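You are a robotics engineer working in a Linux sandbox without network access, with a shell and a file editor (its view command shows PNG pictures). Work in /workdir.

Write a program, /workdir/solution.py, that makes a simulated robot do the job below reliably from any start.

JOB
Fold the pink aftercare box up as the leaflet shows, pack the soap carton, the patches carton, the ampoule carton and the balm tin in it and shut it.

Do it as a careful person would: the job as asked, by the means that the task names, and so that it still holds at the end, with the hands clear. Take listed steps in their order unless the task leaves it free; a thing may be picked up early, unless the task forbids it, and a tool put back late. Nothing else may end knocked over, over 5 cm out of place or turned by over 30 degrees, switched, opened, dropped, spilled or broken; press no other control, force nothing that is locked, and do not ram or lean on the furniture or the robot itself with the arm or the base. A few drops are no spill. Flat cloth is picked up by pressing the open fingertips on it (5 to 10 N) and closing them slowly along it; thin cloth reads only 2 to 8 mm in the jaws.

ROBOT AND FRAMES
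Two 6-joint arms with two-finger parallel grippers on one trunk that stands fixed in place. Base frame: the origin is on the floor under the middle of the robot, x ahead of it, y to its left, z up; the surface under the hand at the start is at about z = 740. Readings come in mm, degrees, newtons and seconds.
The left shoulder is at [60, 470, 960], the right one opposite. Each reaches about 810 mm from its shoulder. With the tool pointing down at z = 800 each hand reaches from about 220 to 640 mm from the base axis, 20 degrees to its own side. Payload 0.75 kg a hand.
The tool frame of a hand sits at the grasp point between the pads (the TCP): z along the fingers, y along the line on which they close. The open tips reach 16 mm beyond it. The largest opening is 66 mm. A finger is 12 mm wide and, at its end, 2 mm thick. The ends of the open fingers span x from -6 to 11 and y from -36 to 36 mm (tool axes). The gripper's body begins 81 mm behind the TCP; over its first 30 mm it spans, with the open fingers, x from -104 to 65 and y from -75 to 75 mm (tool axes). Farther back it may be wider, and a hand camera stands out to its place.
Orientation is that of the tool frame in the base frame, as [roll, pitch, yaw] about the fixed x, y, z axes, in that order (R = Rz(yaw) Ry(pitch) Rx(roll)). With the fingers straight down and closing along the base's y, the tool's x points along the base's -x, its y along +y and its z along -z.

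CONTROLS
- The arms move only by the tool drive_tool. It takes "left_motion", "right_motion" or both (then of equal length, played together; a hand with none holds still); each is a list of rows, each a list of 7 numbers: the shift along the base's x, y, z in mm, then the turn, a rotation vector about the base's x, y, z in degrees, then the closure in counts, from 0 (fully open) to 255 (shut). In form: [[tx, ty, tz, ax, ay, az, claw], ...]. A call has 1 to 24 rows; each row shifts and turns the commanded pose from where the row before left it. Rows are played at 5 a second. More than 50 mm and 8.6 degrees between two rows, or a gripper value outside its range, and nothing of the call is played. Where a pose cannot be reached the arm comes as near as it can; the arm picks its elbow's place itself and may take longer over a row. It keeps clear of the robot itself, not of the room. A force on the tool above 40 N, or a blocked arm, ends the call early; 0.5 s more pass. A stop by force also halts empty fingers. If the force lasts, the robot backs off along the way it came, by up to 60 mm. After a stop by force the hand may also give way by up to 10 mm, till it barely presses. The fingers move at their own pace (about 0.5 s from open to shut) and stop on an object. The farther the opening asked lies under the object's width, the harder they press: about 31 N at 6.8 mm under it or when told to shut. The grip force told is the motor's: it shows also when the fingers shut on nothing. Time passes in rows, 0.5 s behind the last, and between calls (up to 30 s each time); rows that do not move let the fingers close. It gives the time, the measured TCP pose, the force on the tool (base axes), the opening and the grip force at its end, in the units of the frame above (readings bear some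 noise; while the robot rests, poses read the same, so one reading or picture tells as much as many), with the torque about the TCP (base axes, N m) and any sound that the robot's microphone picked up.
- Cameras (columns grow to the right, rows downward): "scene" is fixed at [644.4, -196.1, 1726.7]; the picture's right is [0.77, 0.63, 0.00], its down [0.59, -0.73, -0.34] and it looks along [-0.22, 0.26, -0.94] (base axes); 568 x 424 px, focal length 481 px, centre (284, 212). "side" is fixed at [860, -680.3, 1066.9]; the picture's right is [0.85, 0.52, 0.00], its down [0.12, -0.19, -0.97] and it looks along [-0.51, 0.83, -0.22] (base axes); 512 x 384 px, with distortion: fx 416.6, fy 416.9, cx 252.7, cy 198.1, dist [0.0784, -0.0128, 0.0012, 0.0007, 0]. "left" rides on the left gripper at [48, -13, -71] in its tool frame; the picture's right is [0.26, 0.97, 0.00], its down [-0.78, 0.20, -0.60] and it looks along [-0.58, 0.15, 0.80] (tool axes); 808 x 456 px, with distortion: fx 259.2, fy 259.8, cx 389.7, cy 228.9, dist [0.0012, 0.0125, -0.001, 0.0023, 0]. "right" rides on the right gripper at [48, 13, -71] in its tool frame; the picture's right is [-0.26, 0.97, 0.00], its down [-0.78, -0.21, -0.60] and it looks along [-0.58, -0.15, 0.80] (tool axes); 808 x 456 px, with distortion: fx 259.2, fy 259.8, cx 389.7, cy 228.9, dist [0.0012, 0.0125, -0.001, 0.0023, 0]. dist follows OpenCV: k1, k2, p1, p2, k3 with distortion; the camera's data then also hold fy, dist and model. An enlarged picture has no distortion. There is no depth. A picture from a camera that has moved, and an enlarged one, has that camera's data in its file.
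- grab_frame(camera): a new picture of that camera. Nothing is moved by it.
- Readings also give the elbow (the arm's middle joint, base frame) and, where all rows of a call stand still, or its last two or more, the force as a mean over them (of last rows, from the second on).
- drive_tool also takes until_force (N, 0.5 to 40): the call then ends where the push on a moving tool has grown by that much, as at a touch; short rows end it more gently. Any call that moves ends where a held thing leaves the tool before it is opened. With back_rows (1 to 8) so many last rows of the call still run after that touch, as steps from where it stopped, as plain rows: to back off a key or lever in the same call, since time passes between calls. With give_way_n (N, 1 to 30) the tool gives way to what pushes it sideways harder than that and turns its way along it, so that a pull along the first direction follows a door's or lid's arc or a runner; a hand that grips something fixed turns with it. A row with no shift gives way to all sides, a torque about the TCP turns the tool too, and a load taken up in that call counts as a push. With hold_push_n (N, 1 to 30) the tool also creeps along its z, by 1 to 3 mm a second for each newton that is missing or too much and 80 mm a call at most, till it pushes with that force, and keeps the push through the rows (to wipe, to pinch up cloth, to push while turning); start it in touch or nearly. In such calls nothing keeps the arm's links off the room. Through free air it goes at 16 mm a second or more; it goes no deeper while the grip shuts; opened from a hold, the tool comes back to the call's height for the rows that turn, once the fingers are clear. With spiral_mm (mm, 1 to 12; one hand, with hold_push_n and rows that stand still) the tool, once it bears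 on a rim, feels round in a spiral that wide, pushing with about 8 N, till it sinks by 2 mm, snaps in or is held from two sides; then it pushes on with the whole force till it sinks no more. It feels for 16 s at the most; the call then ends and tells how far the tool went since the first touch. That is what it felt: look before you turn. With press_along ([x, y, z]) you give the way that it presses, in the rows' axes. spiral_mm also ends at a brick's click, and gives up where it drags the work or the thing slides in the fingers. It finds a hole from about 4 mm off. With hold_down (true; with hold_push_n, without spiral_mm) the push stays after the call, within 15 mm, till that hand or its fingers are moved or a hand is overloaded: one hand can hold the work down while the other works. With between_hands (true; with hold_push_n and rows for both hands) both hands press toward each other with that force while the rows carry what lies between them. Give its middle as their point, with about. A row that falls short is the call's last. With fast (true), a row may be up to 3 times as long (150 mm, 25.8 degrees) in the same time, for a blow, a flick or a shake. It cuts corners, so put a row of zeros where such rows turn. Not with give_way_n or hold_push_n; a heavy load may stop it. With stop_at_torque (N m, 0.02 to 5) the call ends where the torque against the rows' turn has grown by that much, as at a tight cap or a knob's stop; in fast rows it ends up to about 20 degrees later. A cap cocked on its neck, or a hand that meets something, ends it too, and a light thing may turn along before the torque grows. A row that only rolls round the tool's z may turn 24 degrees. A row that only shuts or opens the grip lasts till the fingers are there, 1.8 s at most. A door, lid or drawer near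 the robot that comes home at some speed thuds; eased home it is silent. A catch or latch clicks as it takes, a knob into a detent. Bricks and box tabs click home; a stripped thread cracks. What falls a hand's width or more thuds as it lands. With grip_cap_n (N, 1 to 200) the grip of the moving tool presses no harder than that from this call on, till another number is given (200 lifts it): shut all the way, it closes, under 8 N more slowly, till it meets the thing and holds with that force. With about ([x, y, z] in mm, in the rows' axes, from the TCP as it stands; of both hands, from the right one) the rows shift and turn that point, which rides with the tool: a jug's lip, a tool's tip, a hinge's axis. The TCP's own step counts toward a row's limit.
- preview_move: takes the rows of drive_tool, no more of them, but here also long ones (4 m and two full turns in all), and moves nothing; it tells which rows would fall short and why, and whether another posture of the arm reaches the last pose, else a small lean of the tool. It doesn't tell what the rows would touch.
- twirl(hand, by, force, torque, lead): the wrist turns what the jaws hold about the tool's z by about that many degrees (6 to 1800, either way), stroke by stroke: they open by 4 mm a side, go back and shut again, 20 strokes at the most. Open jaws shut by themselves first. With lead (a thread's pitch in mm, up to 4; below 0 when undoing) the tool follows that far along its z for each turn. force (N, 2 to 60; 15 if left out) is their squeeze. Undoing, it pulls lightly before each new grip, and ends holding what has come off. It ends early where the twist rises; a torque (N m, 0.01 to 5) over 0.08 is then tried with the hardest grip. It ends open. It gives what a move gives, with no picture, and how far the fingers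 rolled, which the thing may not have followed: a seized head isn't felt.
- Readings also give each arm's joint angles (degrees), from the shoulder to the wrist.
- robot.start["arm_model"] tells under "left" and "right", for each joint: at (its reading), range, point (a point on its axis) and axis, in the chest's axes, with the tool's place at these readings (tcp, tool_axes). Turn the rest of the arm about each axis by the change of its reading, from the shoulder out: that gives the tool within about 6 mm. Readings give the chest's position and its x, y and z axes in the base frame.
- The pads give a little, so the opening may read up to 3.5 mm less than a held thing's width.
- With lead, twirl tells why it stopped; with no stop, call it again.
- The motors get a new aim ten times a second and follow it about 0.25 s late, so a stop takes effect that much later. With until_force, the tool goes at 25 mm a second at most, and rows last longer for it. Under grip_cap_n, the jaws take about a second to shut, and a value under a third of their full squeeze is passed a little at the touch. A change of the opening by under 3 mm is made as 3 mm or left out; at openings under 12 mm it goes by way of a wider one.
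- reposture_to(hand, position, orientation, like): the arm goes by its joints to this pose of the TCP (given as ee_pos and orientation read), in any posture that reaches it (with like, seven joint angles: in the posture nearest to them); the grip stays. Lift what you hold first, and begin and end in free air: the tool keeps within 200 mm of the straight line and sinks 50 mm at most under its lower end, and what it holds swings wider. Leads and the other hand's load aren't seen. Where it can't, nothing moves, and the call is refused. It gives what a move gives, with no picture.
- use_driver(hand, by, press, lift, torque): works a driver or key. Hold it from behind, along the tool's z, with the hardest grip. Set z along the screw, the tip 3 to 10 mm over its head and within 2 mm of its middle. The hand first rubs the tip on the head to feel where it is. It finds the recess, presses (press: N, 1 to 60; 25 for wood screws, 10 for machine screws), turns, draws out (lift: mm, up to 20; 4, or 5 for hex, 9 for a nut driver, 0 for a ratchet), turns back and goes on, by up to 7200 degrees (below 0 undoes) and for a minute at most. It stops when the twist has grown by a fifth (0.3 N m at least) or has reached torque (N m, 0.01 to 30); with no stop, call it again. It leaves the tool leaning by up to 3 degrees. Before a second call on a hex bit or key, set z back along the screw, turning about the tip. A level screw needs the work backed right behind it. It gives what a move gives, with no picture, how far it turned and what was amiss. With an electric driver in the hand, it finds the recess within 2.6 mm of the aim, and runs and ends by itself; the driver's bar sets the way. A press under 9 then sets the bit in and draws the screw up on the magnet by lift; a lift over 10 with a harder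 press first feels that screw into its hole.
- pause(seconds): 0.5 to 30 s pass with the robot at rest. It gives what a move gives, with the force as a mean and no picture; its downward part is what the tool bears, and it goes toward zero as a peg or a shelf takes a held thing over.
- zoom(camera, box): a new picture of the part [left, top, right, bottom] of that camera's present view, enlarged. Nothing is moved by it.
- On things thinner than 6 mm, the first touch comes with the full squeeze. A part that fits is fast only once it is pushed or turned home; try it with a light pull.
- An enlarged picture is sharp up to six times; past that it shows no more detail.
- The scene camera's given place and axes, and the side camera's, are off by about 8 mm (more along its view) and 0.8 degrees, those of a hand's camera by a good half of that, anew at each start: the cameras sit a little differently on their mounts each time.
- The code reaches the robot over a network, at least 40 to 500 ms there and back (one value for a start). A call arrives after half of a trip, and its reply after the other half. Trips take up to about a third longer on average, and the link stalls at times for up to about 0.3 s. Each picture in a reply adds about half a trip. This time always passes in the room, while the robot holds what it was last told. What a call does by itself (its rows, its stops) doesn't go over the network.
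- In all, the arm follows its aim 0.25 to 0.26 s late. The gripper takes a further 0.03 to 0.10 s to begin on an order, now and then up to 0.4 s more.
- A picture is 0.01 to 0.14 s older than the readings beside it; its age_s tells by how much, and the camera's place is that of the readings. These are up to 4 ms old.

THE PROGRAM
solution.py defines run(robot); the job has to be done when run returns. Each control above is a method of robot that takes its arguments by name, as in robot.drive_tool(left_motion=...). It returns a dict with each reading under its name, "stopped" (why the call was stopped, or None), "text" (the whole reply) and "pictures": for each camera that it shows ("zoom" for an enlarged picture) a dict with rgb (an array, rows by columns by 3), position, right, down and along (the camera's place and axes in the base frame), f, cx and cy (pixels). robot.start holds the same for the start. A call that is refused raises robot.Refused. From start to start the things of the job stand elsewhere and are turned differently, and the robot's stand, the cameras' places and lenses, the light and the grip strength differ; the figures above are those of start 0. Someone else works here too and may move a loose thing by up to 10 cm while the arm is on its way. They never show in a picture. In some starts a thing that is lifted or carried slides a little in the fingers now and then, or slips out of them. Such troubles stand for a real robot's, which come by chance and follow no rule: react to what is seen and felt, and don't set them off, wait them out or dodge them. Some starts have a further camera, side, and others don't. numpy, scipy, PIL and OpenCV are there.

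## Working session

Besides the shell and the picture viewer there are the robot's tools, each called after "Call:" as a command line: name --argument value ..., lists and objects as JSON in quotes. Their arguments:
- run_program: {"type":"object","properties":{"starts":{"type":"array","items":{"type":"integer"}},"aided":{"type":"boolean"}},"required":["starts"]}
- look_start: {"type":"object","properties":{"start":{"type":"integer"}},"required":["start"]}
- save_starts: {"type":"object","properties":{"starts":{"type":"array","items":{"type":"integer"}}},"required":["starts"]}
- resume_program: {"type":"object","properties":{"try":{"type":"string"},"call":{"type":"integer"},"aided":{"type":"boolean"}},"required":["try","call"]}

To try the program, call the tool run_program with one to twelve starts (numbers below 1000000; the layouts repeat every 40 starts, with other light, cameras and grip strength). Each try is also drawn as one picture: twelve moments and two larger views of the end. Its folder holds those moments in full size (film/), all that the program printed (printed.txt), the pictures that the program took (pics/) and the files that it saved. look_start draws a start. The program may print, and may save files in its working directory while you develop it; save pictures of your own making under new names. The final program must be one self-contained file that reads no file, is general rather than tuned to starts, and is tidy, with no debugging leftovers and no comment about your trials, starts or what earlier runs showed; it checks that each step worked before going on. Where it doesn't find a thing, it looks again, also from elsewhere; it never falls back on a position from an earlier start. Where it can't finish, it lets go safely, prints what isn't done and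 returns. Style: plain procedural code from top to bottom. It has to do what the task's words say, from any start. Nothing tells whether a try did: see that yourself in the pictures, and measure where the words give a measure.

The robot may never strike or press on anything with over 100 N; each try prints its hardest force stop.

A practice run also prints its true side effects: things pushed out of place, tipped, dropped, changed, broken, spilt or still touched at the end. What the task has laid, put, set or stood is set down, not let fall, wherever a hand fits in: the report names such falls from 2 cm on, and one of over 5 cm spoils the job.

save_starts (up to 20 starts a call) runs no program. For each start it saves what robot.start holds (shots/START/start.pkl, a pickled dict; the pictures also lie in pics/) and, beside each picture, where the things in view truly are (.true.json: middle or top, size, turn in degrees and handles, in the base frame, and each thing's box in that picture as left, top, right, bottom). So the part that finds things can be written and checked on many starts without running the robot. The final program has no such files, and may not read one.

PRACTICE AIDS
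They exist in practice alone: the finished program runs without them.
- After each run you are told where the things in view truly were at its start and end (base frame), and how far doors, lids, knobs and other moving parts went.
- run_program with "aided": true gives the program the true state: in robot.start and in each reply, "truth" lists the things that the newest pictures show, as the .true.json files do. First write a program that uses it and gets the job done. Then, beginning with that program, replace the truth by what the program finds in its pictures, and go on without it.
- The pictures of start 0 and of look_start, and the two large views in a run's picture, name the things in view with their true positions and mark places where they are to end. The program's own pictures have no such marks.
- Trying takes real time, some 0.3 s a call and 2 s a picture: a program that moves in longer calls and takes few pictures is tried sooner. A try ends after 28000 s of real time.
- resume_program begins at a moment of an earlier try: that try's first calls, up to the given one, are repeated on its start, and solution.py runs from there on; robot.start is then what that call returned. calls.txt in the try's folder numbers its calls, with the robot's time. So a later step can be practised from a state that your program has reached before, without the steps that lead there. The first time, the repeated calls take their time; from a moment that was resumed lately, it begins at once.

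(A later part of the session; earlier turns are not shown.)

Call:
run_program --starts '[73,78,79,83,85,86,87,88,89,90,91,92]' --aided true

```text
start 73: the program ran to its end; ended at 1950 s after 880 calls; force stops 0; side effects: none; picture: runs/095_start73/film.png
truly, at the start (base frame, mm): pink aftercare box middle [294.0, 146.0, 741.0], turned -65.0 degrees; soap carton middle [485.0, -70.0, 758.0], turned -45.0 degrees; pink aftercare box inside top [295.0, 147.0, 743.0], turned -65.0 degrees; patches carton middle [633.0, -64.0, 757.0], turned -45.0 degrees; ampoule carton middle [563.0, 8.0, 757.0], turned -45.0 degrees; balm tin middle [555.0, -141.0, 757.0], turned -45.0 degrees; pink aftercare box back wall middle [377.0, 186.0, 741.0], turned to -0.0 degrees (shut 90.0, open 0.0); pink aftercare box right side middle [341.0, 45.0, 741.0], turned to -0.0 degrees (shut 90.0, open 0.0); pink aftercare box right back ear middle [424.0, 84.0, 741.0], turned to 0.0 degrees (shut 90.0, open 0.0); pink aftercare box front wall middle [210.0, 107.0, 741.0], turned to -0.0 degrees (shut 90.0, open 0.0); pink aftercare box left side middle [246.0, 248.0, 741.0], turned to -0.0 degrees (shut 90.0, open 0.0); pink aftercare box wall top middle [184.0, 95.0, 741.0], turned to -0.0 degrees (shut 90.0, open 0.0); pink aftercare box left back ear middle [329.0, 287.0, 741.0], turned to 0.0 degrees (shut 90.0, open 0.0); pink aftercare box right front ear middle [258.0, 6.0, 741.0], turned to -0.0 degrees (shut 90.0, open 0.0); pink aftercare box lid middle [456.0, 223.0, 741.0], turned to -0.0 degrees (shut 90.0, open 0.0); pink aftercare box inner wall middle [158.0, 83.0, 741.0], turned to -0.0 degrees (shut 90.0, open 0.0)
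truly, at the end (base frame, mm): pink aftercare box middle [340.0, 50.0, 741.0], turned -43.0 degrees; soap carton middle [337.0, 94.0, 753.0], turned -43.0 degrees; pink aftercare box inside top [341.0, 51.0, 743.0], turned -43.0 degrees; patches carton middle [387.0, 44.0, 752.0], turned -43.0 degrees; ampoule carton middle [351.0, 11.0, 752.0], turned -43.0 degrees; balm tin middle [298.0, 57.0, 752.0], turned -34.0 degrees; pink aftercare box left back ear middle [341.0, 136.0, 767.0], turned to 89.4 degrees (shut 90.0, open 0.0); pink aftercare box left lid wing middle [283.0, 109.0, 773.0], turned to 89.4 degrees (shut 90.0, open 0.0); pink aftercare box left side middle [277.0, 109.0, 767.0], turned to 89.6 degrees (shut 90.0, open 0.0); pink aftercare box back wall middle [386.0, 100.0, 767.0], turned to 87.5 degrees (shut 90.0, open 0.0); pink aftercare box lid middle [345.0, 55.0, 792.0], turned to 92.9 degrees (shut 90.0, open 0.0); pink aftercare box right front ear middle [339.0, -35.0, 767.0], turned to 89.6 degrees (shut 90.0, open 0.0); pink aftercare box right back ear middle [426.0, 57.0, 767.0], turned to 89.4 degrees (shut 90.0, open 0.0); pink aftercare box left front ear middle [255.0, 43.0, 767.0], turned to 89.6 degrees (shut 90.0, open 0.0); pink aftercare box wall top middle [297.0, 4.0, 792.0], turned to 92.3 degrees (shut 90.0, open 0.0); pink aftercare box lid flap middle [303.0, 10.0, 771.0], turned to 86.8 degrees (shut 90.0, open 0.0)
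truly, parts that move: pink aftercare box back wall turns from 90 (shut) to 0 (open) degrees: -0 at the start, -2.8 to 90.5 on the way, 87.5 at the end; pink aftercare box right side turns from 90 (shut) to 0 (open) degrees: -0 at the start, -0 to 141 on the way, 89.6 at the end; pink aftercare box right back ear turns from 90 (shut) to 0 (open) degrees: 0 at the start, -13.4 to 146.4 on the way, 89.4 at the end; pink aftercare box front wall turns from 90 (shut) to 0 (open) degrees: -0 at the start, -0.1 to 91.3 on the way, 89.5 at the end; pink aftercare box left side turns from 90 (shut) to 0 (open) degrees: -0 at the start, -0 to 139.1 on the way, 89.6 at the end; pink aftercare box wall top turns from 90 (shut) to 0 (open) degrees: -0 at the start, -0.1 to 93.5 on the way, 92.3 at the end; pink aftercare box left back ear turns from 90 (shut) to 0 (open) degrees: 0 at the start, -9.4 to 149.3 on the way, 89.4 at the end; pink aftercare box right front ear turns from 90 (shut) to 0 (open) degrees: -0 at the start, -13.4 to 135.8 on the way, 89.6 at the end
Trying again: the balm tin has slipped out of the fingers

start 78: the program ran to its end; ended at 1646 s after 822 calls; force stops 0; side effects: none; picture: runs/095_start78/film.png
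truly, at the start (base frame, mm): pink aftercare box middle [341.0, 170.0, 741.0], turned -36.0 degrees; soap carton middle [453.0, -97.0, 758.0], turned -44.0 degrees; pink aftercare box inside top [342.0, 171.0, 743.0], turned -36.0 degrees; patches carton middle [601.0, -88.0, 757.0], turned -44.0 degrees; ampoule carton middle [530.0, -18.0, 757.0], turned -44.0 degrees; balm tin middle [525.0, -167.0, 757.0], turned -44.0 degrees; pink aftercare box back wall middle [396.0, 244.0, 741.0], turned to -0.0 degrees (shut 90.0, open 0.0); pink aftercare box right side middle [431.0, 103.0, 741.0], turned to -0.0 degrees (shut 90.0, open 0.0); pink aftercare box right back ear middle [486.0, 177.0, 741.0], turned to 0.0 degrees (shut 90.0, open 0.0); pink aftercare box left side middle [251.0, 236.0, 741.0], turned to -0.0 degrees (shut 90.0, open 0.0); pink aftercare box left back ear middle [305.0, 310.0, 741.0], turned to 0.0 degrees (shut 90.0, open 0.0); pink aftercare box front wall middle [286.0, 96.0, 741.0], turned to -0.0 degrees (shut 90.0, open 0.0); pink aftercare box lid middle [447.0, 314.0, 741.0], turned to -0.0 degrees (shut 90.0, open 0.0); pink aftercare box right front ear middle [376.0, 29.0, 741.0], turned to -0.0 degrees (shut 90.0, open 0.0); pink aftercare box wall top middle [269.0, 72.0, 741.0], turned to -0.0 degrees (shut 90.0, open 0.0); pink aftercare box right lid wing middle [530.0, 257.0, 741.0], turned to 0.0 degrees (shut 90.0, open 0.0)
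truly, at the end (base frame, mm): pink aftercare box middle [346.0, 54.0, 741.0], turned -42.0 degrees; soap carton middle [338.0, 98.0, 753.0], turned -42.0 degrees; pink aftercare box inside top [347.0, 55.0, 743.0], turned -42.0 degrees; patches carton middle [393.0, 51.0, 752.0], turned -42.0 degrees; ampoule carton middle [359.0, 15.0, 752.0], turned -39.0 degrees; balm tin middle [307.0, 57.0, 752.0], turned -30.0 degrees; pink aftercare box left back ear middle [345.0, 140.0, 767.0], turned to 89.4 degrees (shut 90.0, open 0.0); pink aftercare box left lid wing middle [287.0, 112.0, 773.0], turned to 88.1 degrees (shut 90.0, open 0.0); pink aftercare box left side middle [281.0, 111.0, 767.0], turned to 89.6 degrees (shut 90.0, open 0.0); pink aftercare box back wall middle [391.0, 105.0, 767.0], turned to 87.5 degrees (shut 90.0, open 0.0); pink aftercare box lid middle [351.0, 59.0, 792.0], turned to 93.1 degrees (shut 90.0, open 0.0); pink aftercare box right back ear middle [432.0, 63.0, 767.0], turned to 89.4 degrees (shut 90.0, open 0.0); pink aftercare box left front ear middle [261.0, 44.0, 767.0], turned to 89.6 degrees (shut 90.0, open 0.0); pink aftercare box right front ear middle [347.0, -32.0, 767.0], turned to 89.6 degrees (shut 90.0, open 0.0); pink aftercare box wall top middle [304.0, 6.0, 792.0], turned to 92.3 degrees (shut 90.0, open 0.0); pink aftercare box lid flap middle [309.0, 12.0, 770.0], turned to 86.4 degrees (shut 90.0, open 0.0)
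truly, parts that move: pink aftercare box back wall turns from 90 (shut) to 0 (open) degrees: -0 at the start, -2.3 to 90.5 on the way, 87.5 at the end; pink aftercare box right side turns from 90 (shut) to 0 (open) degrees: -0 at the start, -0 to 142.4 on the way, 89.6 at the end; pink aftercare box right back ear turns from 90 (shut) to 0 (open) degrees: 0 at the start, -17.3 to 145.2 on the way, 89.4 at the end; pink aftercare box left side turns from 90 (shut) to 0 (open) degrees: -0 at the start, -0 to 138.8 on the way, 89.6 at the end; pink aftercare box left back ear turns from 90 (shut) to 0 (open) degrees: 0 at the start, -8.7 to 151.1 on the way, 89.4 at the end; pink aftercare box front wall turns from 90 (shut) to 0 (open) degrees: -0 at the start, -0.1 to 90.9 on the way, 89.5 at the end; pink aftercare box lid turns from 90 (shut) to 0 (open) degrees: -0 at the start, -0.6 to 93.9 on the way, 93.1 at the end; pink aftercare box right front ear turns from 90 (shut) to 0 (open) degrees: -0 at the start, -17.4 to 136.5 on the way, 89.6 at the end

start 79: the program ran to its end; ended at 1772 s after 877 calls; force stops 0; side effects: none; picture: runs/095_start79/film.png
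truly, at the start (base frame, mm): pink aftercare box middle [321.0, 155.0, 741.0], turned -27.0 degrees; soap carton middle [446.0, -72.0, 758.0], turned -57.0 degrees; pink aftercare box inside top [322.0, 157.0, 743.0], turned -27.0 degrees; patches carton middle [593.0, -95.0, 757.0], turned -57.0 degrees; ampoule carton middle [538.0, -12.0, 757.0], turned -57.0 degrees; balm tin middle [501.0, -156.0, 757.0], turned -57.0 degrees; pink aftercare box front wall middle [279.0, 73.0, 741.0], turned to -0.0 degrees (shut 90.0, open 0.0); pink aftercare box right side middle [421.0, 104.0, 741.0], turned to -0.0 degrees (shut 90.0, open 0.0); pink aftercare box wall top middle [266.0, 47.0, 741.0], turned to -0.0 degrees (shut 90.0, open 0.0); pink aftercare box right front ear middle [379.0, 22.0, 741.0], turned to -0.0 degrees (shut 90.0, open 0.0); pink aftercare box back wall middle [363.0, 237.0, 741.0], turned to -0.0 degrees (shut 90.0, open 0.0); pink aftercare box inner wall middle [253.0, 22.0, 741.0], turned to 0.0 degrees (shut 90.0, open 0.0); pink aftercare box left side middle [221.0, 206.0, 741.0], turned to -0.0 degrees (shut 90.0, open 0.0); pink aftercare box right back ear middle [462.0, 186.0, 741.0], turned to 0.0 degrees (shut 90.0, open 0.0); pink aftercare box left front ear middle [179.0, 124.0, 741.0], turned to -0.0 degrees (shut 90.0, open 0.0); pink aftercare box left back ear middle [263.0, 288.0, 741.0], turned to 0.0 degrees (shut 90.0, open 0.0)
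truly, at the end (base frame, mm): pink aftercare box middle [344.0, 48.0, 741.0], turned -42.0 degrees; soap carton middle [338.0, 94.0, 753.0], turned -43.0 degrees; pink aftercare box inside top [345.0, 49.0, 743.0], turned -42.0 degrees; patches carton middle [392.0, 44.0, 752.0], turned -43.0 degrees; ampoule carton middle [360.0, 7.0, 752.0], turned -42.0 degrees; balm tin middle [307.0, 53.0, 752.0], turned -44.0 degrees; pink aftercare box left back ear middle [343.0, 134.0, 767.0], turned to 89.4 degrees (shut 90.0, open 0.0); pink aftercare box left lid wing middle [286.0, 106.0, 773.0], turned to 90.9 degrees (shut 90.0, open 0.0); pink aftercare box left side middle [280.0, 107.0, 767.0], turned to 89.6 degrees (shut 90.0, open 0.0); pink aftercare box back wall middle [389.0, 98.0, 767.0], turned to 87.6 degrees (shut 90.0, open 0.0); pink aftercare box lid middle [348.0, 53.0, 792.0], turned to 93.1 degrees (shut 90.0, open 0.0); pink aftercare box right front ear middle [343.0, -37.0, 767.0], turned to 89.6 degrees (shut 90.0, open 0.0); pink aftercare box right back ear middle [429.0, 56.0, 767.0], turned to 89.4 degrees (shut 90.0, open 0.0); pink aftercare box left front ear middle [258.0, 40.0, 767.0], turned to 89.6 degrees (shut 90.0, open 0.0); pink aftercare box wall top middle [301.0, 1.0, 792.0], turned to 91.7 degrees (shut 90.0, open 0.0); pink aftercare box lid flap middle [306.0, 7.0, 770.0], turned to 86.7 degrees (shut 90.0, open 0.0)
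truly, parts that move: pink aftercare box front wall turns from 90 (shut) to 0 (open) degrees: -0 at the start, -0.2 to 90.7 on the way, 89.4 at the end; pink aftercare box right side turns from 90 (shut) to 0 (open) degrees: -0 at the start, -0 to 142.2 on the way, 89.6 at the end; pink aftercare box wall top turns from 90 (shut) to 0 (open) degrees: -0 at the start, -0.2 to 92.7 on the way, 91.7 at the end; pink aftercare box right front ear turns from 90 (shut) to 0 (open) degrees: -0 at the start, -16.8 to 135.7 on the way, 89.6 at the end; pink aftercare box back wall turns from 90 (shut) to 0 (open) degrees: -0 at the start, -4.9 to 90.5 on the way, 87.6 at the end; pink aftercare box inner wall turns from 90 (shut) to 0 (open) degrees: 0 at the start, 0 to 120.3 on the way, 87.5 at the end; pink aftercare box left side turns from 90 (shut) to 0 (open) degrees: -0 at the start, -0 to 141.2 on the way, 89.6 at the end; pink aftercare box right back ear turns from 90 (shut) to 0 (open) degrees: 0 at the start, -16.7 to 149.4 on the way, 89.4 at the end

start 83: the program ran to its end; ended at 1937 s after 911 calls; force stops 0; side effects: none; picture: runs/095_start83/film.png
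truly, at the start (base frame, mm): pink aftercare box middle [300.0, 139.0, 741.0], turned -65.0 degrees; soap carton middle [444.0, -77.0, 758.0], turned -57.0 degrees; pink aftercare box inside top [301.0, 140.0, 743.0], turned -65.0 degrees; patches carton middle [591.0, -102.0, 757.0], turned -57.0 degrees; ampoule carton middle [537.0, -18.0, 757.0], turned -57.0 degrees; balm tin middle [498.0, -161.0, 757.0], turned -57.0 degrees; aftercare board middle [518.0, -90.0, 744.0], turned -57.0 degrees; pink aftercare box front wall middle [216.0, 101.0, 741.0], turned to -0.0 degrees (shut 90.0, open 0.0); pink aftercare box wall top middle [189.0, 89.0, 741.0], turned to -0.0 degrees (shut 90.0, open 0.0); pink aftercare box right side middle [346.0, 37.0, 741.0], turned to -0.0 degrees (shut 90.0, open 0.0); pink aftercare box right front ear middle [262.0, -1.0, 741.0], turned to -0.0 degrees (shut 90.0, open 0.0); pink aftercare box inner wall middle [164.0, 77.0, 741.0], turned to -0.0 degrees (shut 90.0, open 0.0); pink aftercare box back wall middle [384.0, 178.0, 741.0], turned to -0.0 degrees (shut 90.0, open 0.0); pink aftercare box left side middle [253.0, 241.0, 741.0], turned to -0.0 degrees (shut 90.0, open 0.0); pink aftercare box right back ear middle [430.0, 76.0, 741.0], turned to 0.0 degrees (shut 90.0, open 0.0); pink aftercare box left front ear middle [169.0, 203.0, 741.0], turned to -0.0 degrees (shut 90.0, open 0.0)
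truly, at the end (base frame, mm): pink aftercare box middle [334.0, 46.0, 741.0], turned -43.0 degrees; soap carton middle [330.0, 91.0, 753.0], turned -44.0 degrees; pink aftercare box inside top [335.0, 47.0, 743.0], turned -43.0 degrees; patches carton middle [385.0, 41.0, 752.0], turned -42.0 degrees; ampoule carton middle [348.0, 8.0, 752.0], turned -41.0 degrees; balm tin middle [294.0, 53.0, 752.0], turned -46.0 degrees; pink aftercare box left back ear middle [335.0, 132.0, 767.0], turned to 89.4 degrees (shut 90.0, open 0.0); pink aftercare box left lid wing middle [277.0, 105.0, 773.0], turned to 90.5 degrees (shut 90.0, open 0.0); pink aftercare box left side middle [271.0, 105.0, 767.0], turned to 89.6 degrees (shut 90.0, open 0.0); pink aftercare box back wall middle [380.0, 95.0, 767.0], turned to 87.5 degrees (shut 90.0, open 0.0); pink aftercare box lid middle [339.0, 51.0, 792.0], turned to 92.9 degrees (shut 90.0, open 0.0); pink aftercare box right front ear middle [332.0, -40.0, 767.0], turned to 89.6 degrees (shut 90.0, open 0.0); pink aftercare box right back ear middle [420.0, 52.0, 767.0], turned to 89.4 degrees (shut 90.0, open 0.0); pink aftercare box left front ear middle [249.0, 39.0, 767.0], turned to 89.6 degrees (shut 90.0, open 0.0); pink aftercare box wall top middle [290.0, -1.0, 793.0], turned to 90.1 degrees (shut 90.0, open 0.0); pink aftercare box lid flap middle [296.0, 5.0, 770.0], turned to 86.8 degrees (shut 90.0, open 0.0)
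truly, parts that move: pink aftercare box front wall turns from 90 (shut) to 0 (open) degrees: -0 at the start, -0.1 to 92.4 on the way, 89.4 at the end; pink aftercare box wall top turns from 90 (shut) to 0 (open) degrees: -0 at the start, -2.3 to 90.5 on the way, 90.1 at the end; pink aftercare box right side turns from 90 (shut) to 0 (open) degrees: -0 at the start, -0 to 141.3 on the way, 89.6 at the end; pink aftercare box right front ear turns from 90 (shut) to 0 (open) degrees: -0 at the start, -14.8 to 130 on the way, 89.6 at the end; pink aftercare box inner wall turns from 90 (shut) to 0 (open) degrees: -0 at the start, -0 to 121.3 on the way, 89.1 at the end; pink aftercare box back wall turns from 90 (shut) to 0 (open) degrees: -0 at the start, -1.8 to 90.5 on the way, 87.5 at the end; pink aftercare box left side turns from 90 (shut) to 0 (open) degrees: -0 at the start, -0 to 137.6 on the way, 89.6 at the end; pink aftercare box right back ear turns from 90 (shut) to 0 (open) degrees: 0 at the start, -14.7 to 144.6 on the way, 89.4 at the end
Could not roll the front wall in: the far finger has caught on the edge of the inner wall

start 85: the program ran to its end; ended at 2050 s after 870 calls; force stops 0; side effects: none; picture: runs/095_start85/film.png
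truly, at the start (base frame, mm): pink aftercare box middle [338.0, 89.0, 741.0], turned -21.0 degrees; soap carton middle [477.0, -87.0, 758.0], turned -48.0 degrees; pink aftercare box inside top [339.0, 91.0, 743.0], turned -21.0 degrees; patches carton middle [626.0, -88.0, 757.0], turned -48.0 degrees; ampoule carton middle [559.0, -13.0, 757.0], turned -48.0 degrees; balm tin middle [544.0, -161.0, 757.0], turned -48.0 degrees; pink aftercare box back wall middle [371.0, 176.0, 741.0], turned to -0.0 degrees (shut 90.0, open 0.0); pink aftercare box left side middle [233.0, 129.0, 741.0], turned to -0.0 degrees (shut 90.0, open 0.0); pink aftercare box inner wall middle [285.0, -51.0, 741.0], turned to -0.0 degrees (shut 90.0, open 0.0); pink aftercare box left back ear middle [266.0, 215.0, 741.0], turned to 0.0 degrees (shut 90.0, open 0.0); pink aftercare box front wall middle [306.0, 3.0, 741.0], turned to -0.0 degrees (shut 90.0, open 0.0); pink aftercare box wall top middle [295.0, -24.0, 741.0], turned to -0.0 degrees (shut 90.0, open 0.0); pink aftercare box right side middle [443.0, 50.0, 741.0], turned to -0.0 degrees (shut 90.0, open 0.0); pink aftercare box right front ear middle [410.0, -37.0, 741.0], turned to -0.0 degrees (shut 90.0, open 0.0); pink aftercare box right back ear middle [475.0, 136.0, 741.0], turned to 0.0 degrees (shut 90.0, open 0.0); pink aftercare box left front ear middle [201.0, 42.0, 741.0], turned to -0.0 degrees (shut 90.0, open 0.0)
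truly, at the end (base frame, mm): pink aftercare box middle [340.0, 52.0, 741.0], turned -41.0 degrees; soap carton middle [334.0, 98.0, 753.0], turned -42.0 degrees; pink aftercare box inside top [341.0, 54.0, 743.0], turned -41.0 degrees; patches carton middle [387.0, 50.0, 752.0], turned -42.0 degrees; ampoule carton middle [356.0, 12.0, 752.0], turned -41.0 degrees; balm tin middle [297.0, 58.0, 752.0], turned -33.0 degrees; pink aftercare box left back ear middle [339.0, 138.0, 767.0], turned to 89.4 degrees (shut 90.0, open 0.0); pink aftercare box left lid wing middle [281.0, 110.0, 773.0], turned to 89.6 degrees (shut 90.0, open 0.0); pink aftercare box left side middle [275.0, 110.0, 767.0], turned to 89.6 degrees (shut 90.0, open 0.0); pink aftercare box back wall middle [385.0, 103.0, 767.0], turned to 87.6 degrees (shut 90.0, open 0.0); pink aftercare box lid middle [345.0, 58.0, 792.0], turned to 93.3 degrees (shut 90.0, open 0.0); pink aftercare box right back ear middle [426.0, 61.0, 767.0], turned to 89.4 degrees (shut 90.0, open 0.0); pink aftercare box right front ear middle [341.0, -33.0, 767.0], turned to 89.6 degrees (shut 90.0, open 0.0); pink aftercare box left front ear middle [255.0, 43.0, 767.0], turned to 89.6 degrees (shut 90.0, open 0.0); pink aftercare box wall top middle [298.0, 5.0, 792.0], turned to 93.0 degrees (shut 90.0, open 0.0); pink aftercare box lid flap middle [303.0, 11.0, 770.0], turned to 85.2 degrees (shut 90.0, open 0.0)
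truly, parts that move: pink aftercare box back wall turns from 90 (shut) to 0 (open) degrees: -0 at the start, -2.1 to 90.5 on the way, 87.6 at the end; pink aftercare box left side turns from 90 (shut) to 0 (open) degrees: -0 at the start, -0 to 140.6 on the way, 89.6 at the end; pink aftercare box inner wall turns from 90 (shut) to 0 (open) degrees: -0 at the start, -0 to 120.5 on the way, 87.4 at the end; pink aftercare box left back ear turns from 90 (shut) to 0 (open) degrees: 0 at the start, -12.4 to 146.4 on the way, 89.4 at the end; pink aftercare box front wall turns from 90 (shut) to 0 (open) degrees: -0 at the start, -0.2 to 90.5 on the way, 89.5 at the end; pink aftercare box wall top turns from 90 (shut) to 0 (open) degrees: -0 at the start, -0 to 93 on the way, 93 at the end; pink aftercare box right side turns from 90 (shut) to 0 (open) degrees: -0 at the start, -0 to 143.7 on the way, 89.6 at the end; pink aftercare box right front ear turns from 90 (shut) to 0 (open) degrees: -0 at the start, -20.9 to 134.9 on the way, 89.6 at the end

start 86: the program ran to its end; ended at 1750 s after 861 calls; force stops 0; side effects: none; picture: runs/095_start86/film.png
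truly, at the start (base frame, mm): pink aftercare box middle [324.0, 99.0, 741.0], turned -21.0 degrees; soap carton middle [466.0, -103.0, 758.0], turned -33.0 degrees; pink aftercare box inside top [325.0, 100.0, 743.0], turned -21.0 degrees; patches carton middle [610.0, -66.0, 757.0], turned -33.0 degrees; ampoule carton middle [526.0, -11.0, 757.0], turned -33.0 degrees; balm tin middle [549.0, -158.0, 757.0], turned -33.0 degrees; pink aftercare box back wall middle [357.0, 185.0, 741.0], turned to -0.0 degrees (shut 90.0, open 0.0); pink aftercare box right side middle [429.0, 58.0, 741.0], turned to -0.0 degrees (shut 90.0, open 0.0); pink aftercare box front wall middle [291.0, 12.0, 741.0], turned to -0.0 degrees (shut 90.0, open 0.0); pink aftercare box left side middle [219.0, 139.0, 741.0], turned to -0.0 degrees (shut 90.0, open 0.0); pink aftercare box right back ear middle [461.0, 144.0, 741.0], turned to 0.0 degrees (shut 90.0, open 0.0); pink aftercare box left back ear middle [252.0, 224.0, 741.0], turned to 0.0 degrees (shut 90.0, open 0.0); pink aftercare box wall top middle [280.0, -14.0, 741.0], turned to -0.0 degrees (shut 90.0, open 0.0); pink aftercare box lid middle [388.0, 266.0, 741.0], turned to -0.0 degrees (shut 90.0, open 0.0); pink aftercare box right front ear middle [395.0, -28.0, 741.0], turned to -0.0 degrees (shut 90.0, open 0.0); pink aftercare box left front ear middle [186.0, 53.0, 741.0], turned to -0.0 degrees (shut 90.0, open 0.0)
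truly, at the end (base frame, mm): pink aftercare box middle [340.0, 49.0, 741.0], turned -43.0 degrees; soap carton middle [336.0, 92.0, 753.0], turned -43.0 degrees; pink aftercare box inside top [341.0, 51.0, 743.0], turned -43.0 degrees; patches carton middle [388.0, 45.0, 752.0], turned -43.0 degrees; ampoule carton middle [354.0, 10.0, 752.0], turned -42.0 degrees; balm tin middle [299.0, 56.0, 752.0], turned -17.0 degrees; pink aftercare box left back ear middle [340.0, 135.0, 767.0], turned to 89.4 degrees (shut 90.0, open 0.0); pink aftercare box left lid wing middle [283.0, 108.0, 773.0], turned to 91.0 degrees (shut 90.0, open 0.0); pink aftercare box left side middle [276.0, 108.0, 767.0], turned to 89.6 degrees (shut 90.0, open 0.0); pink aftercare box back wall middle [386.0, 99.0, 767.0], turned to 87.6 degrees (shut 90.0, open 0.0); pink aftercare box lid middle [345.0, 55.0, 792.0], turned to 93.1 degrees (shut 90.0, open 0.0); pink aftercare box right front ear middle [339.0, -36.0, 767.0], turned to 89.6 degrees (shut 90.0, open 0.0); pink aftercare box right back ear middle [426.0, 57.0, 767.0], turned to 89.4 degrees (shut 90.0, open 0.0); pink aftercare box left front ear middle [255.0, 42.0, 767.0], turned to 89.6 degrees (shut 90.0, open 0.0); pink aftercare box wall top middle [297.0, 3.0, 792.0], turned to 92.5 degrees (shut 90.0, open 0.0); pink aftercare box lid flap middle [302.0, 9.0, 770.0], turned to 86.3 degrees (shut 90.0, open 0.0)
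truly, parts that move: pink aftercare box back wall turns from 90 (shut) to 0 (open) degrees: -0 at the start, -3.2 to 90.5 on the way, 87.6 at the end; pink aftercare box right side turns from 90 (shut) to 0 (open) degrees: -0 at the start, -0 to 143.9 on the way, 89.6 at the end; pink aftercare box front wall turns from 90 (shut) to 0 (open) degrees: -0 at the start, -0.1 to 90.6 on the way, 89.5 at the end; pink aftercare box left side turns from 90 (shut) to 0 (open) degrees: -0 at the start, -0 to 142.1 on the way, 89.6 at the end; pink aftercare box right back ear turns from 90 (shut) to 0 (open) degrees: 0 at the start, -21.3 to 144.5 on the way, 89.4 at the end; pink aftercare box left back ear turns from 90 (shut) to 0 (open) degrees: 0 at the start, -16.4 to 147.1 on the way, 89.4 at the end; pink aftercare box wall top turns from 90 (shut) to 0 (open) degrees: -0 at the start, -0.2 to 93.4 on the way, 92.5 at the end; pink aftercare box lid turns from 90 (shut) to 0 (open) degrees: -0 at the start, -0.6 to 93.2 on the way, 93.1 at the end

start 87: the program ran to its end; ended at 1734 s after 887 calls; force stops 0; side effects: none; picture: runs/095_start87/film.png
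truly, at the start (base frame, mm): pink aftercare box middle [324.0, 109.0, 741.0], turned -37.0 degrees; soap carton middle [486.0, -103.0, 758.0], turned -46.0 degrees; pink aftercare box inside top [325.0, 111.0, 743.0], turned -37.0 degrees; patches carton middle [634.0, -97.0, 757.0], turned -46.0 degrees; ampoule carton middle [564.0, -26.0, 757.0], turned -46.0 degrees; balm tin middle [556.0, -174.0, 757.0], turned -46.0 degrees; pink aftercare box right front ear middle [357.0, -32.0, 741.0], turned to -0.0 degrees (shut 90.0, open 0.0); aftercare board middle [560.0, -100.0, 744.0], turned -46.0 degrees; pink aftercare box right side middle [413.0, 42.0, 741.0], turned to -0.0 degrees (shut 90.0, open 0.0); pink aftercare box inner wall middle [234.0, -10.0, 741.0], turned to -0.0 degrees (shut 90.0, open 0.0); pink aftercare box wall top middle [251.0, 12.0, 741.0], turned to -0.0 degrees (shut 90.0, open 0.0); pink aftercare box front wall middle [268.0, 36.0, 741.0], turned to -0.0 degrees (shut 90.0, open 0.0); pink aftercare box back wall middle [379.0, 183.0, 741.0], turned to -0.0 degrees (shut 90.0, open 0.0); pink aftercare box left side middle [234.0, 177.0, 741.0], turned to -0.0 degrees (shut 90.0, open 0.0); pink aftercare box left back ear middle [290.0, 250.0, 741.0], turned to 0.0 degrees (shut 90.0, open 0.0); pink aftercare box left front ear middle [179.0, 103.0, 741.0], turned to -0.0 degrees (shut 90.0, open 0.0)
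truly, at the end (base frame, mm): pink aftercare box middle [348.0, 53.0, 741.0], turned -42.0 degrees; soap carton middle [340.0, 96.0, 753.0], turned -42.0 degrees; pink aftercare box inside top [349.0, 54.0, 743.0], turned -42.0 degrees; patches carton middle [396.0, 49.0, 752.0], turned -43.0 degrees; ampoule carton middle [362.0, 12.0, 752.0], turned -42.0 degrees; balm tin middle [308.0, 59.0, 752.0], turned -30.0 degrees; pink aftercare box left back ear middle [348.0, 139.0, 767.0], turned to 89.5 degrees (shut 90.0, open 0.0); pink aftercare box left lid wing middle [290.0, 111.0, 772.0], turned to 89.0 degrees (shut 90.0, open 0.0); pink aftercare box left side middle [284.0, 111.0, 767.0], turned to 89.7 degrees (shut 90.0, open 0.0); pink aftercare box back wall middle [393.0, 103.0, 767.0], turned to 87.6 degrees (shut 90.0, open 0.0); pink aftercare box lid middle [353.0, 58.0, 791.0], turned to 93.5 degrees (shut 90.0, open 0.0); pink aftercare box right back ear middle [434.0, 61.0, 767.0], turned to 89.5 degrees (shut 90.0, open 0.0); pink aftercare box right front ear middle [348.0, -33.0, 767.0], turned to 89.6 degrees (shut 90.0, open 0.0); pink aftercare box left front ear middle [263.0, 44.0, 767.0], turned to 89.6 degrees (shut 90.0, open 0.0); pink aftercare box wall top middle [305.0, 6.0, 792.0], turned to 93.8 degrees (shut 90.0, open 0.0); pink aftercare box lid flap middle [311.0, 12.0, 769.0], turned to 85.0 degrees (shut 90.0, open 0.0)
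truly, parts that move: pink aftercare box right front ear turns from 90 (shut) to 0 (open) degrees: -0 at the start, -14.8 to 134.6 on the way, 89.6 at the end; pink aftercare box right side turns from 90 (shut) to 0 (open) degrees: -0 at the start, -0.1 to 141.7 on the way, 89.7 at the end; pink aftercare box inner wall turns from 90 (shut) to 0 (open) degrees: -0 at the start, -0.1 to 122.8 on the way, 86.6 at the end; pink aftercare box wall top turns from 90 (shut) to 0 (open) degrees: -0 at the start, -0.2 to 93.8 on the way, 93.8 at the end; pink aftercare box front wall turns from 90 (shut) to 0 (open) degrees: -0 at the start, -1.5 to 91 on the way, 89.5 at the end; pink aftercare box back wall turns from 90 (shut) to 0 (open) degrees: -0 at the start, -2.7 to 90.5 on the way, 87.6 at the end; pink aftercare box left side turns from 90 (shut) to 0 (open) degrees: -0 at the start, -0 to 141.7 on the way, 89.7 at the end; pink aftercare box left back ear turns from 90 (shut) to 0 (open) degrees: 0 at the start, -14.8 to 147.2 on the way, 89.5 at the end

start 88: the program ran to its end; ended at 2780 s after 1154 calls; force stops 0; side effects: none; picture: runs/095_start88/film.png
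truly, at the start (base frame, mm): pink aftercare box middle [329.0, 149.0, 741.0], turned -51.0 degrees; soap carton middle [471.0, -97.0, 758.0], turned -32.0 degrees; pink aftercare box inside top [331.0, 151.0, 743.0], turned -51.0 degrees; patches carton middle [614.0, -56.0, 757.0], turned -32.0 degrees; ampoule carton middle [529.0, -3.0, 757.0], turned -32.0 degrees; balm tin middle [556.0, -149.0, 757.0], turned -32.0 degrees; pink aftercare box front wall middle [258.0, 91.0, 741.0], turned to -0.0 degrees (shut 90.0, open 0.0); pink aftercare box wall top middle [236.0, 73.0, 741.0], turned to -0.0 degrees (shut 90.0, open 0.0); pink aftercare box inner wall middle [214.0, 55.0, 741.0], turned to -0.0 degrees (shut 90.0, open 0.0); pink aftercare box left front ear middle [187.0, 178.0, 741.0], turned to -0.0 degrees (shut 90.0, open 0.0); pink aftercare box right front ear middle [329.0, 4.0, 741.0], turned to -0.0 degrees (shut 90.0, open 0.0); pink aftercare box left side middle [258.0, 236.0, 741.0], turned to -0.0 degrees (shut 90.0, open 0.0); pink aftercare box right side middle [400.0, 63.0, 741.0], turned to -0.0 degrees (shut 90.0, open 0.0); pink aftercare box back wall middle [401.0, 208.0, 741.0], turned to -0.0 degrees (shut 90.0, open 0.0); pink aftercare box left back ear middle [329.0, 294.0, 741.0], turned to 0.0 degrees (shut 90.0, open 0.0); pink aftercare box right back ear middle [471.0, 121.0, 741.0], turned to 0.0 degrees (shut 90.0, open 0.0)
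truly, at the end (base frame, mm): pink aftercare box middle [343.0, 37.0, 741.0], turned -43.0 degrees; soap carton middle [339.0, 84.0, 753.0], turned -44.0 degrees; pink aftercare box inside top [344.0, 38.0, 743.0], turned -43.0 degrees; patches carton middle [390.0, 36.0, 752.0], turned -44.0 degrees; ampoule carton middle [360.0, -1.0, 752.0], turned -42.0 degrees; balm tin middle [304.0, 46.0, 752.0], turned -20.0 degrees; pink aftercare box left back ear middle [344.0, 123.0, 767.0], turned to 89.5 degrees (shut 90.0, open 0.0); pink aftercare box left lid wing middle [287.0, 97.0, 770.0], turned to 90.1 degrees (shut 90.0, open 0.0); pink aftercare box left side middle [280.0, 96.0, 767.0], turned to 89.8 degrees (shut 90.0, open 0.0); pink aftercare box back wall middle [389.0, 86.0, 767.0], turned to 87.7 degrees (shut 90.0, open 0.0); pink aftercare box lid middle [348.0, 42.0, 789.0], turned to 95.4 degrees (shut 90.0, open 0.0); pink aftercare box right front ear middle [341.0, -48.0, 767.0], turned to 89.6 degrees (shut 90.0, open 0.0); pink aftercare box wall top middle [300.0, -9.0, 792.0], turned to 92.1 degrees (shut 90.0, open 0.0); pink aftercare box right back ear middle [429.0, 43.0, 767.0], turned to 89.5 degrees (shut 90.0, open 0.0); pink aftercare box left front ear middle [258.0, 30.0, 767.0], turned to 89.6 degrees (shut 90.0, open 0.0); pink aftercare box right side middle [406.0, -22.0, 767.0], turned to 89.8 degrees (shut 90.0, open 0.0)
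truly, parts that move: pink aftercare box front wall turns from 90 (shut) to 0 (open) degrees: -0 at the start, -0.3 to 90.7 on the way, 89.5 at the end; pink aftercare box wall top turns from 90 (shut) to 0 (open) degrees: -0 at the start, -1.4 to 92.1 on the way, 92.1 at the end; pink aftercare box inner wall turns from 90 (shut) to 0 (open) degrees: -0 at the start, -0 to 122.2 on the way, 88.4 at the end; pink aftercare box left front ear turns from 90 (shut) to 0 (open) degrees: -0 at the start, -8.5 to 132 on the way, 89.6 at the end; pink aftercare box right front ear turns from 90 (shut) to 0 (open) degrees: -0 at the start, -9.5 to 134.6 on the way, 89.6 at the end; pink aftercare box left side turns from 90 (shut) to 0 (open) degrees: -0 at the start, -0 to 138.7 on the way, 89.8 at the end; pink aftercare box right side turns from 90 (shut) to 0 (open) degrees: -0 at the start, -0 to 139.4 on the way, 89.8 at the end; pink aftercare box back wall turns from 90 (shut) to 0 (open) degrees: -0 at the start, -5.6 to 90.5 on the way, 87.7 at the end
Could not roll the front wall in: the right hand cannot reach a pose
Could not roll the front wall in: the right hand cannot reach a pose
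Could not shut the lid: the lid has slipped from under the left hand

start 89: the program ran to its end; ended at 1714 s after 864 calls; force stops 0; side effects: none; picture: runs/095_start89/film.png
truly, at the start (base frame, mm): pink aftercare box middle [319.0, 158.0, 741.0], turned -20.0 degrees; soap carton middle [477.0, -89.0, 758.0], turned -39.0 degrees; pink aftercare box inside top [320.0, 160.0, 743.0], turned -20.0 degrees; patches carton middle [624.0, -66.0, 757.0], turned -39.0 degrees; ampoule carton middle [546.0, -3.0, 757.0], turned -39.0 degrees; balm tin middle [555.0, -152.0, 757.0], turned -39.0 degrees; aftercare board middle [551.0, -77.0, 744.0], turned -39.0 degrees; pink aftercare box back wall middle [351.0, 245.0, 741.0], turned to -0.0 degrees (shut 90.0, open 0.0); pink aftercare box right front ear middle [392.0, 32.0, 741.0], turned to -0.0 degrees (shut 90.0, open 0.0); pink aftercare box inner wall middle [267.0, 18.0, 741.0], turned to 0.0 degrees (shut 90.0, open 0.0); pink aftercare box right back ear middle [456.0, 205.0, 741.0], turned to 0.0 degrees (shut 90.0, open 0.0); pink aftercare box lid middle [382.0, 326.0, 741.0], turned to -0.0 degrees (shut 90.0, open 0.0); pink aftercare box right side middle [424.0, 119.0, 741.0], turned to -0.0 degrees (shut 90.0, open 0.0); pink aftercare box wall top middle [277.0, 45.0, 741.0], turned to -0.0 degrees (shut 90.0, open 0.0); pink aftercare box left back ear middle [246.0, 283.0, 741.0], turned to 0.0 degrees (shut 90.0, open 0.0); pink aftercare box right lid wing middle [477.0, 294.0, 741.0], turned to 0.0 degrees (shut 90.0, open 0.0)
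truly, at the end (base frame, mm): pink aftercare box middle [348.0, 48.0, 741.0], turned -43.0 degrees; soap carton middle [345.0, 92.0, 753.0], turned -43.0 degrees; pink aftercare box inside top [349.0, 49.0, 743.0], turned -43.0 degrees; patches carton middle [393.0, 43.0, 752.0], turned -43.0 degrees; ampoule carton middle [362.0, 7.0, 752.0], turned -42.0 degrees; balm tin middle [305.0, 54.0, 752.0], turned -25.0 degrees; pink aftercare box left back ear middle [349.0, 134.0, 767.0], turned to 89.4 degrees (shut 90.0, open 0.0); pink aftercare box left lid wing middle [290.0, 107.0, 773.0], turned to 87.9 degrees (shut 90.0, open 0.0); pink aftercare box left side middle [285.0, 107.0, 767.0], turned to 89.7 degrees (shut 90.0, open 0.0); pink aftercare box back wall middle [394.0, 98.0, 767.0], turned to 87.5 degrees (shut 90.0, open 0.0); pink aftercare box lid middle [353.0, 53.0, 792.0], turned to 92.7 degrees (shut 90.0, open 0.0); pink aftercare box right back ear middle [434.0, 55.0, 767.0], turned to 89.4 degrees (shut 90.0, open 0.0); pink aftercare box right front ear middle [347.0, -38.0, 767.0], turned to 89.6 degrees (shut 90.0, open 0.0); pink aftercare box left front ear middle [263.0, 40.0, 767.0], turned to 89.6 degrees (shut 90.0, open 0.0); pink aftercare box wall top middle [305.0, 1.0, 793.0], turned to 84.6 degrees (shut 90.0, open 0.0); pink aftercare box lid flap middle [310.0, 7.0, 771.0], turned to 86.9 degrees (shut 90.0, open 0.0)
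truly, parts that move: pink aftercare box back wall turns from 90 (shut) to 0 (open) degrees: -0 at the start, -7.1 to 90.6 on the way, 87.5 at the end; pink aftercare box right front ear turns from 90 (shut) to 0 (open) degrees: -0 at the start, -13.1 to 134.4 on the way, 89.6 at the end; pink aftercare box inner wall turns from 90 (shut) to 0 (open) degrees: 0 at the start, 0 to 122.1 on the way, 94.6 at the end; pink aftercare box right back ear turns from 90 (shut) to 0 (open) degrees: 0 at the start, -13.1 to 151.5 on the way, 89.4 at the end; pink aftercare box lid turns from 90 (shut) to 0 (open) degrees: -0 at the start, -0.7 to 93 on the way, 92.7 at the end; pink aftercare box right side turns from 90 (shut) to 0 (open) degrees: -0 at the start, -0 to 140.9 on the way, 89.7 at the end; pink aftercare box wall top turns from 90 (shut) to 0 (open) degrees: -0 at the start, -0.2 to 85.8 on the way, 84.6 at the end; pink aftercare box left back ear turns from 90 (shut) to 0 (open) degrees: 0 at the start, -9.5 to 144.2 on the way, 89.4 at the end

start 90: the program ran to its end; ended at 1797 s after 844 calls; force stops 0; side effects: none; picture: runs/095_start90/film.png
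truly, at the start (base frame, mm): pink aftercare box middle [334.0, 114.0, 741.0], turned -63.0 degrees; soap carton middle [483.0, -84.0, 758.0], turned -49.0 degrees; pink aftercare box inside top [335.0, 114.0, 743.0], turned -63.0 degrees; patches carton middle [631.0, -88.0, 757.0], turned -49.0 degrees; ampoule carton middle [566.0, -12.0, 757.0], turned -49.0 degrees; balm tin middle [548.0, -160.0, 757.0], turned -49.0 degrees; pink aftercare box left back ear middle [364.0, 255.0, 741.0], turned to 0.0 degrees (shut 90.0, open 0.0); pink aftercare box back wall middle [416.0, 156.0, 741.0], turned to -0.0 degrees (shut 90.0, open 0.0); pink aftercare box left side middle [283.0, 214.0, 741.0], turned to -0.0 degrees (shut 90.0, open 0.0); pink aftercare box left lid wing middle [450.0, 286.0, 741.0], turned to 0.0 degrees (shut 90.0, open 0.0); pink aftercare box lid middle [493.0, 195.0, 741.0], turned to -0.0 degrees (shut 90.0, open 0.0); pink aftercare box left front ear middle [200.0, 171.0, 741.0], turned to -0.0 degrees (shut 90.0, open 0.0); pink aftercare box front wall middle [251.0, 72.0, 741.0], turned to -0.0 degrees (shut 90.0, open 0.0); pink aftercare box right back ear middle [466.0, 56.0, 741.0], turned to 0.0 degrees (shut 90.0, open 0.0); pink aftercare box right side middle [385.0, 14.0, 741.0], turned to -0.0 degrees (shut 90.0, open 0.0); pink aftercare box right front ear middle [302.0, -28.0, 741.0], turned to -0.0 degrees (shut 90.0, open 0.0)
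truly, at the end (base frame, mm): pink aftercare box middle [352.0, 53.0, 741.0], turned -41.0 degrees; soap carton middle [350.0, 96.0, 753.0], turned -42.0 degrees; pink aftercare box inside top [353.0, 55.0, 743.0], turned -41.0 degrees; patches carton middle [400.0, 48.0, 752.0], turned -42.0 degrees; ampoule carton middle [365.0, 14.0, 752.0], turned -40.0 degrees; balm tin middle [309.0, 59.0, 752.0], turned -33.0 degrees; pink aftercare box left back ear middle [351.0, 139.0, 767.0], turned to 89.4 degrees (shut 90.0, open 0.0); pink aftercare box left lid wing middle [293.0, 111.0, 772.0], turned to 88.9 degrees (shut 90.0, open 0.0); pink aftercare box left side middle [287.0, 111.0, 767.0], turned to 89.7 degrees (shut 90.0, open 0.0); pink aftercare box back wall middle [397.0, 104.0, 767.0], turned to 87.6 degrees (shut 90.0, open 0.0); pink aftercare box lid middle [357.0, 59.0, 791.0], turned to 93.5 degrees (shut 90.0, open 0.0); pink aftercare box right back ear middle [438.0, 63.0, 767.0], turned to 89.4 degrees (shut 90.0, open 0.0); pink aftercare box left front ear middle [267.0, 44.0, 767.0], turned to 89.6 degrees (shut 90.0, open 0.0); pink aftercare box right front ear middle [354.0, -32.0, 767.0], turned to 89.6 degrees (shut 90.0, open 0.0); pink aftercare box wall top middle [310.0, 6.0, 792.0], turned to 90.8 degrees (shut 90.0, open 0.0); pink aftercare box lid flap middle [316.0, 12.0, 769.0], turned to 85.1 degrees (shut 90.0, open 0.0)
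truly, parts that move: pink aftercare box left back ear turns from 90 (shut) to 0 (open) degrees: 0 at the start, -15.7 to 146.3 on the way, 89.4 at the end; pink aftercare box back wall turns from 90 (shut) to 0 (open) degrees: -0 at the start, -3.3 to 90.5 on the way, 87.6 at the end; pink aftercare box left side turns from 90 (shut) to 0 (open) degrees: -0 at the start, -0 to 141.9 on the way, 89.7 at the end; pink aftercare box left lid wing turns from 90 (shut) to 0 (open) degrees: 0 at the start, 0 to 150.3 on the way, 88.9 at the end; pink aftercare box lid turns from 90 (shut) to 0 (open) degrees: -0 at the start, -0.4 to 93.9 on the way, 93.5 at the end; pink aftercare box left front ear turns from 90 (shut) to 0 (open) degrees: -0 at the start, -15.8 to 134.1 on the way, 89.6 at the end; pink aftercare box front wall turns from 90 (shut) to 0 (open) degrees: -0 at the start, -0.1 to 90.6 on the way, 89.5 at the end; pink aftercare box right back ear turns from 90 (shut) to 0 (open) degrees: 0 at the start, -20.8 to 147.5 on the way, 89.4 at the end

start 91: the program ran to its end; ended at 1968 s after 884 calls; force stops 0; side effects: none; picture: runs/095_start91/film.png
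truly, at the start (base frame, mm): pink aftercare box middle [328.0, 122.0, 741.0], turned -19.0 degrees; soap carton middle [445.0, -97.0, 758.0], turned -42.0 degrees; pink aftercare box inside top [328.0, 124.0, 743.0], turned -19.0 degrees; patches carton middle [593.0, -82.0, 757.0], turned -42.0 degrees; ampoule carton middle [519.0, -15.0, 757.0], turned -42.0 degrees; balm tin middle [519.0, -164.0, 757.0], turned -42.0 degrees; pink aftercare box front wall middle [298.0, 35.0, 741.0], turned to -0.0 degrees (shut 90.0, open 0.0); pink aftercare box back wall middle [357.0, 210.0, 741.0], turned to -0.0 degrees (shut 90.0, open 0.0); pink aftercare box right side middle [434.0, 86.0, 741.0], turned to -0.0 degrees (shut 90.0, open 0.0); pink aftercare box wall top middle [289.0, 8.0, 741.0], turned to -0.0 degrees (shut 90.0, open 0.0); pink aftercare box left side middle [222.0, 158.0, 741.0], turned to -0.0 degrees (shut 90.0, open 0.0); pink aftercare box right front ear middle [404.0, -1.0, 741.0], turned to -0.0 degrees (shut 90.0, open 0.0); pink aftercare box right back ear middle [463.0, 173.0, 741.0], turned to 0.0 degrees (shut 90.0, open 0.0); pink aftercare box inner wall middle [280.0, -19.0, 741.0], turned to -0.0 degrees (shut 90.0, open 0.0); pink aftercare box left front ear middle [192.0, 71.0, 741.0], turned to -0.0 degrees (shut 90.0, open 0.0); pink aftercare box left back ear middle [251.0, 245.0, 741.0], turned to 0.0 degrees (shut 90.0, open 0.0)
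truly, at the end (base frame, mm): pink aftercare box middle [349.0, 53.0, 741.0], turned -43.0 degrees; soap carton middle [344.0, 97.0, 753.0], turned -44.0 degrees; pink aftercare box inside top [350.0, 54.0, 743.0], turned -43.0 degrees; patches carton middle [396.0, 46.0, 752.0], turned -44.0 degrees; ampoule carton middle [362.0, 11.0, 752.0], turned -42.0 degrees; balm tin middle [306.0, 58.0, 752.0], turned -30.0 degrees; pink aftercare box left back ear middle [350.0, 139.0, 767.0], turned to 89.4 degrees (shut 90.0, open 0.0); pink aftercare box left lid wing middle [292.0, 111.0, 773.0], turned to 91.5 degrees (shut 90.0, open 0.0); pink aftercare box left side middle [286.0, 112.0, 767.0], turned to 89.6 degrees (shut 90.0, open 0.0); pink aftercare box back wall middle [395.0, 102.0, 767.0], turned to 87.5 degrees (shut 90.0, open 0.0); pink aftercare box lid middle [354.0, 58.0, 792.0], turned to 92.9 degrees (shut 90.0, open 0.0); pink aftercare box right back ear middle [435.0, 59.0, 767.0], turned to 89.4 degrees (shut 90.0, open 0.0); pink aftercare box left front ear middle [264.0, 45.0, 767.0], turned to 89.6 degrees (shut 90.0, open 0.0); pink aftercare box right front ear middle [348.0, -33.0, 767.0], turned to 89.6 degrees (shut 90.0, open 0.0); pink aftercare box wall top middle [306.0, 6.0, 793.0], turned to 87.5 degrees (shut 90.0, open 0.0); pink aftercare box lid flap middle [311.0, 12.0, 770.0], turned to 86.8 degrees (shut 90.0, open 0.0)
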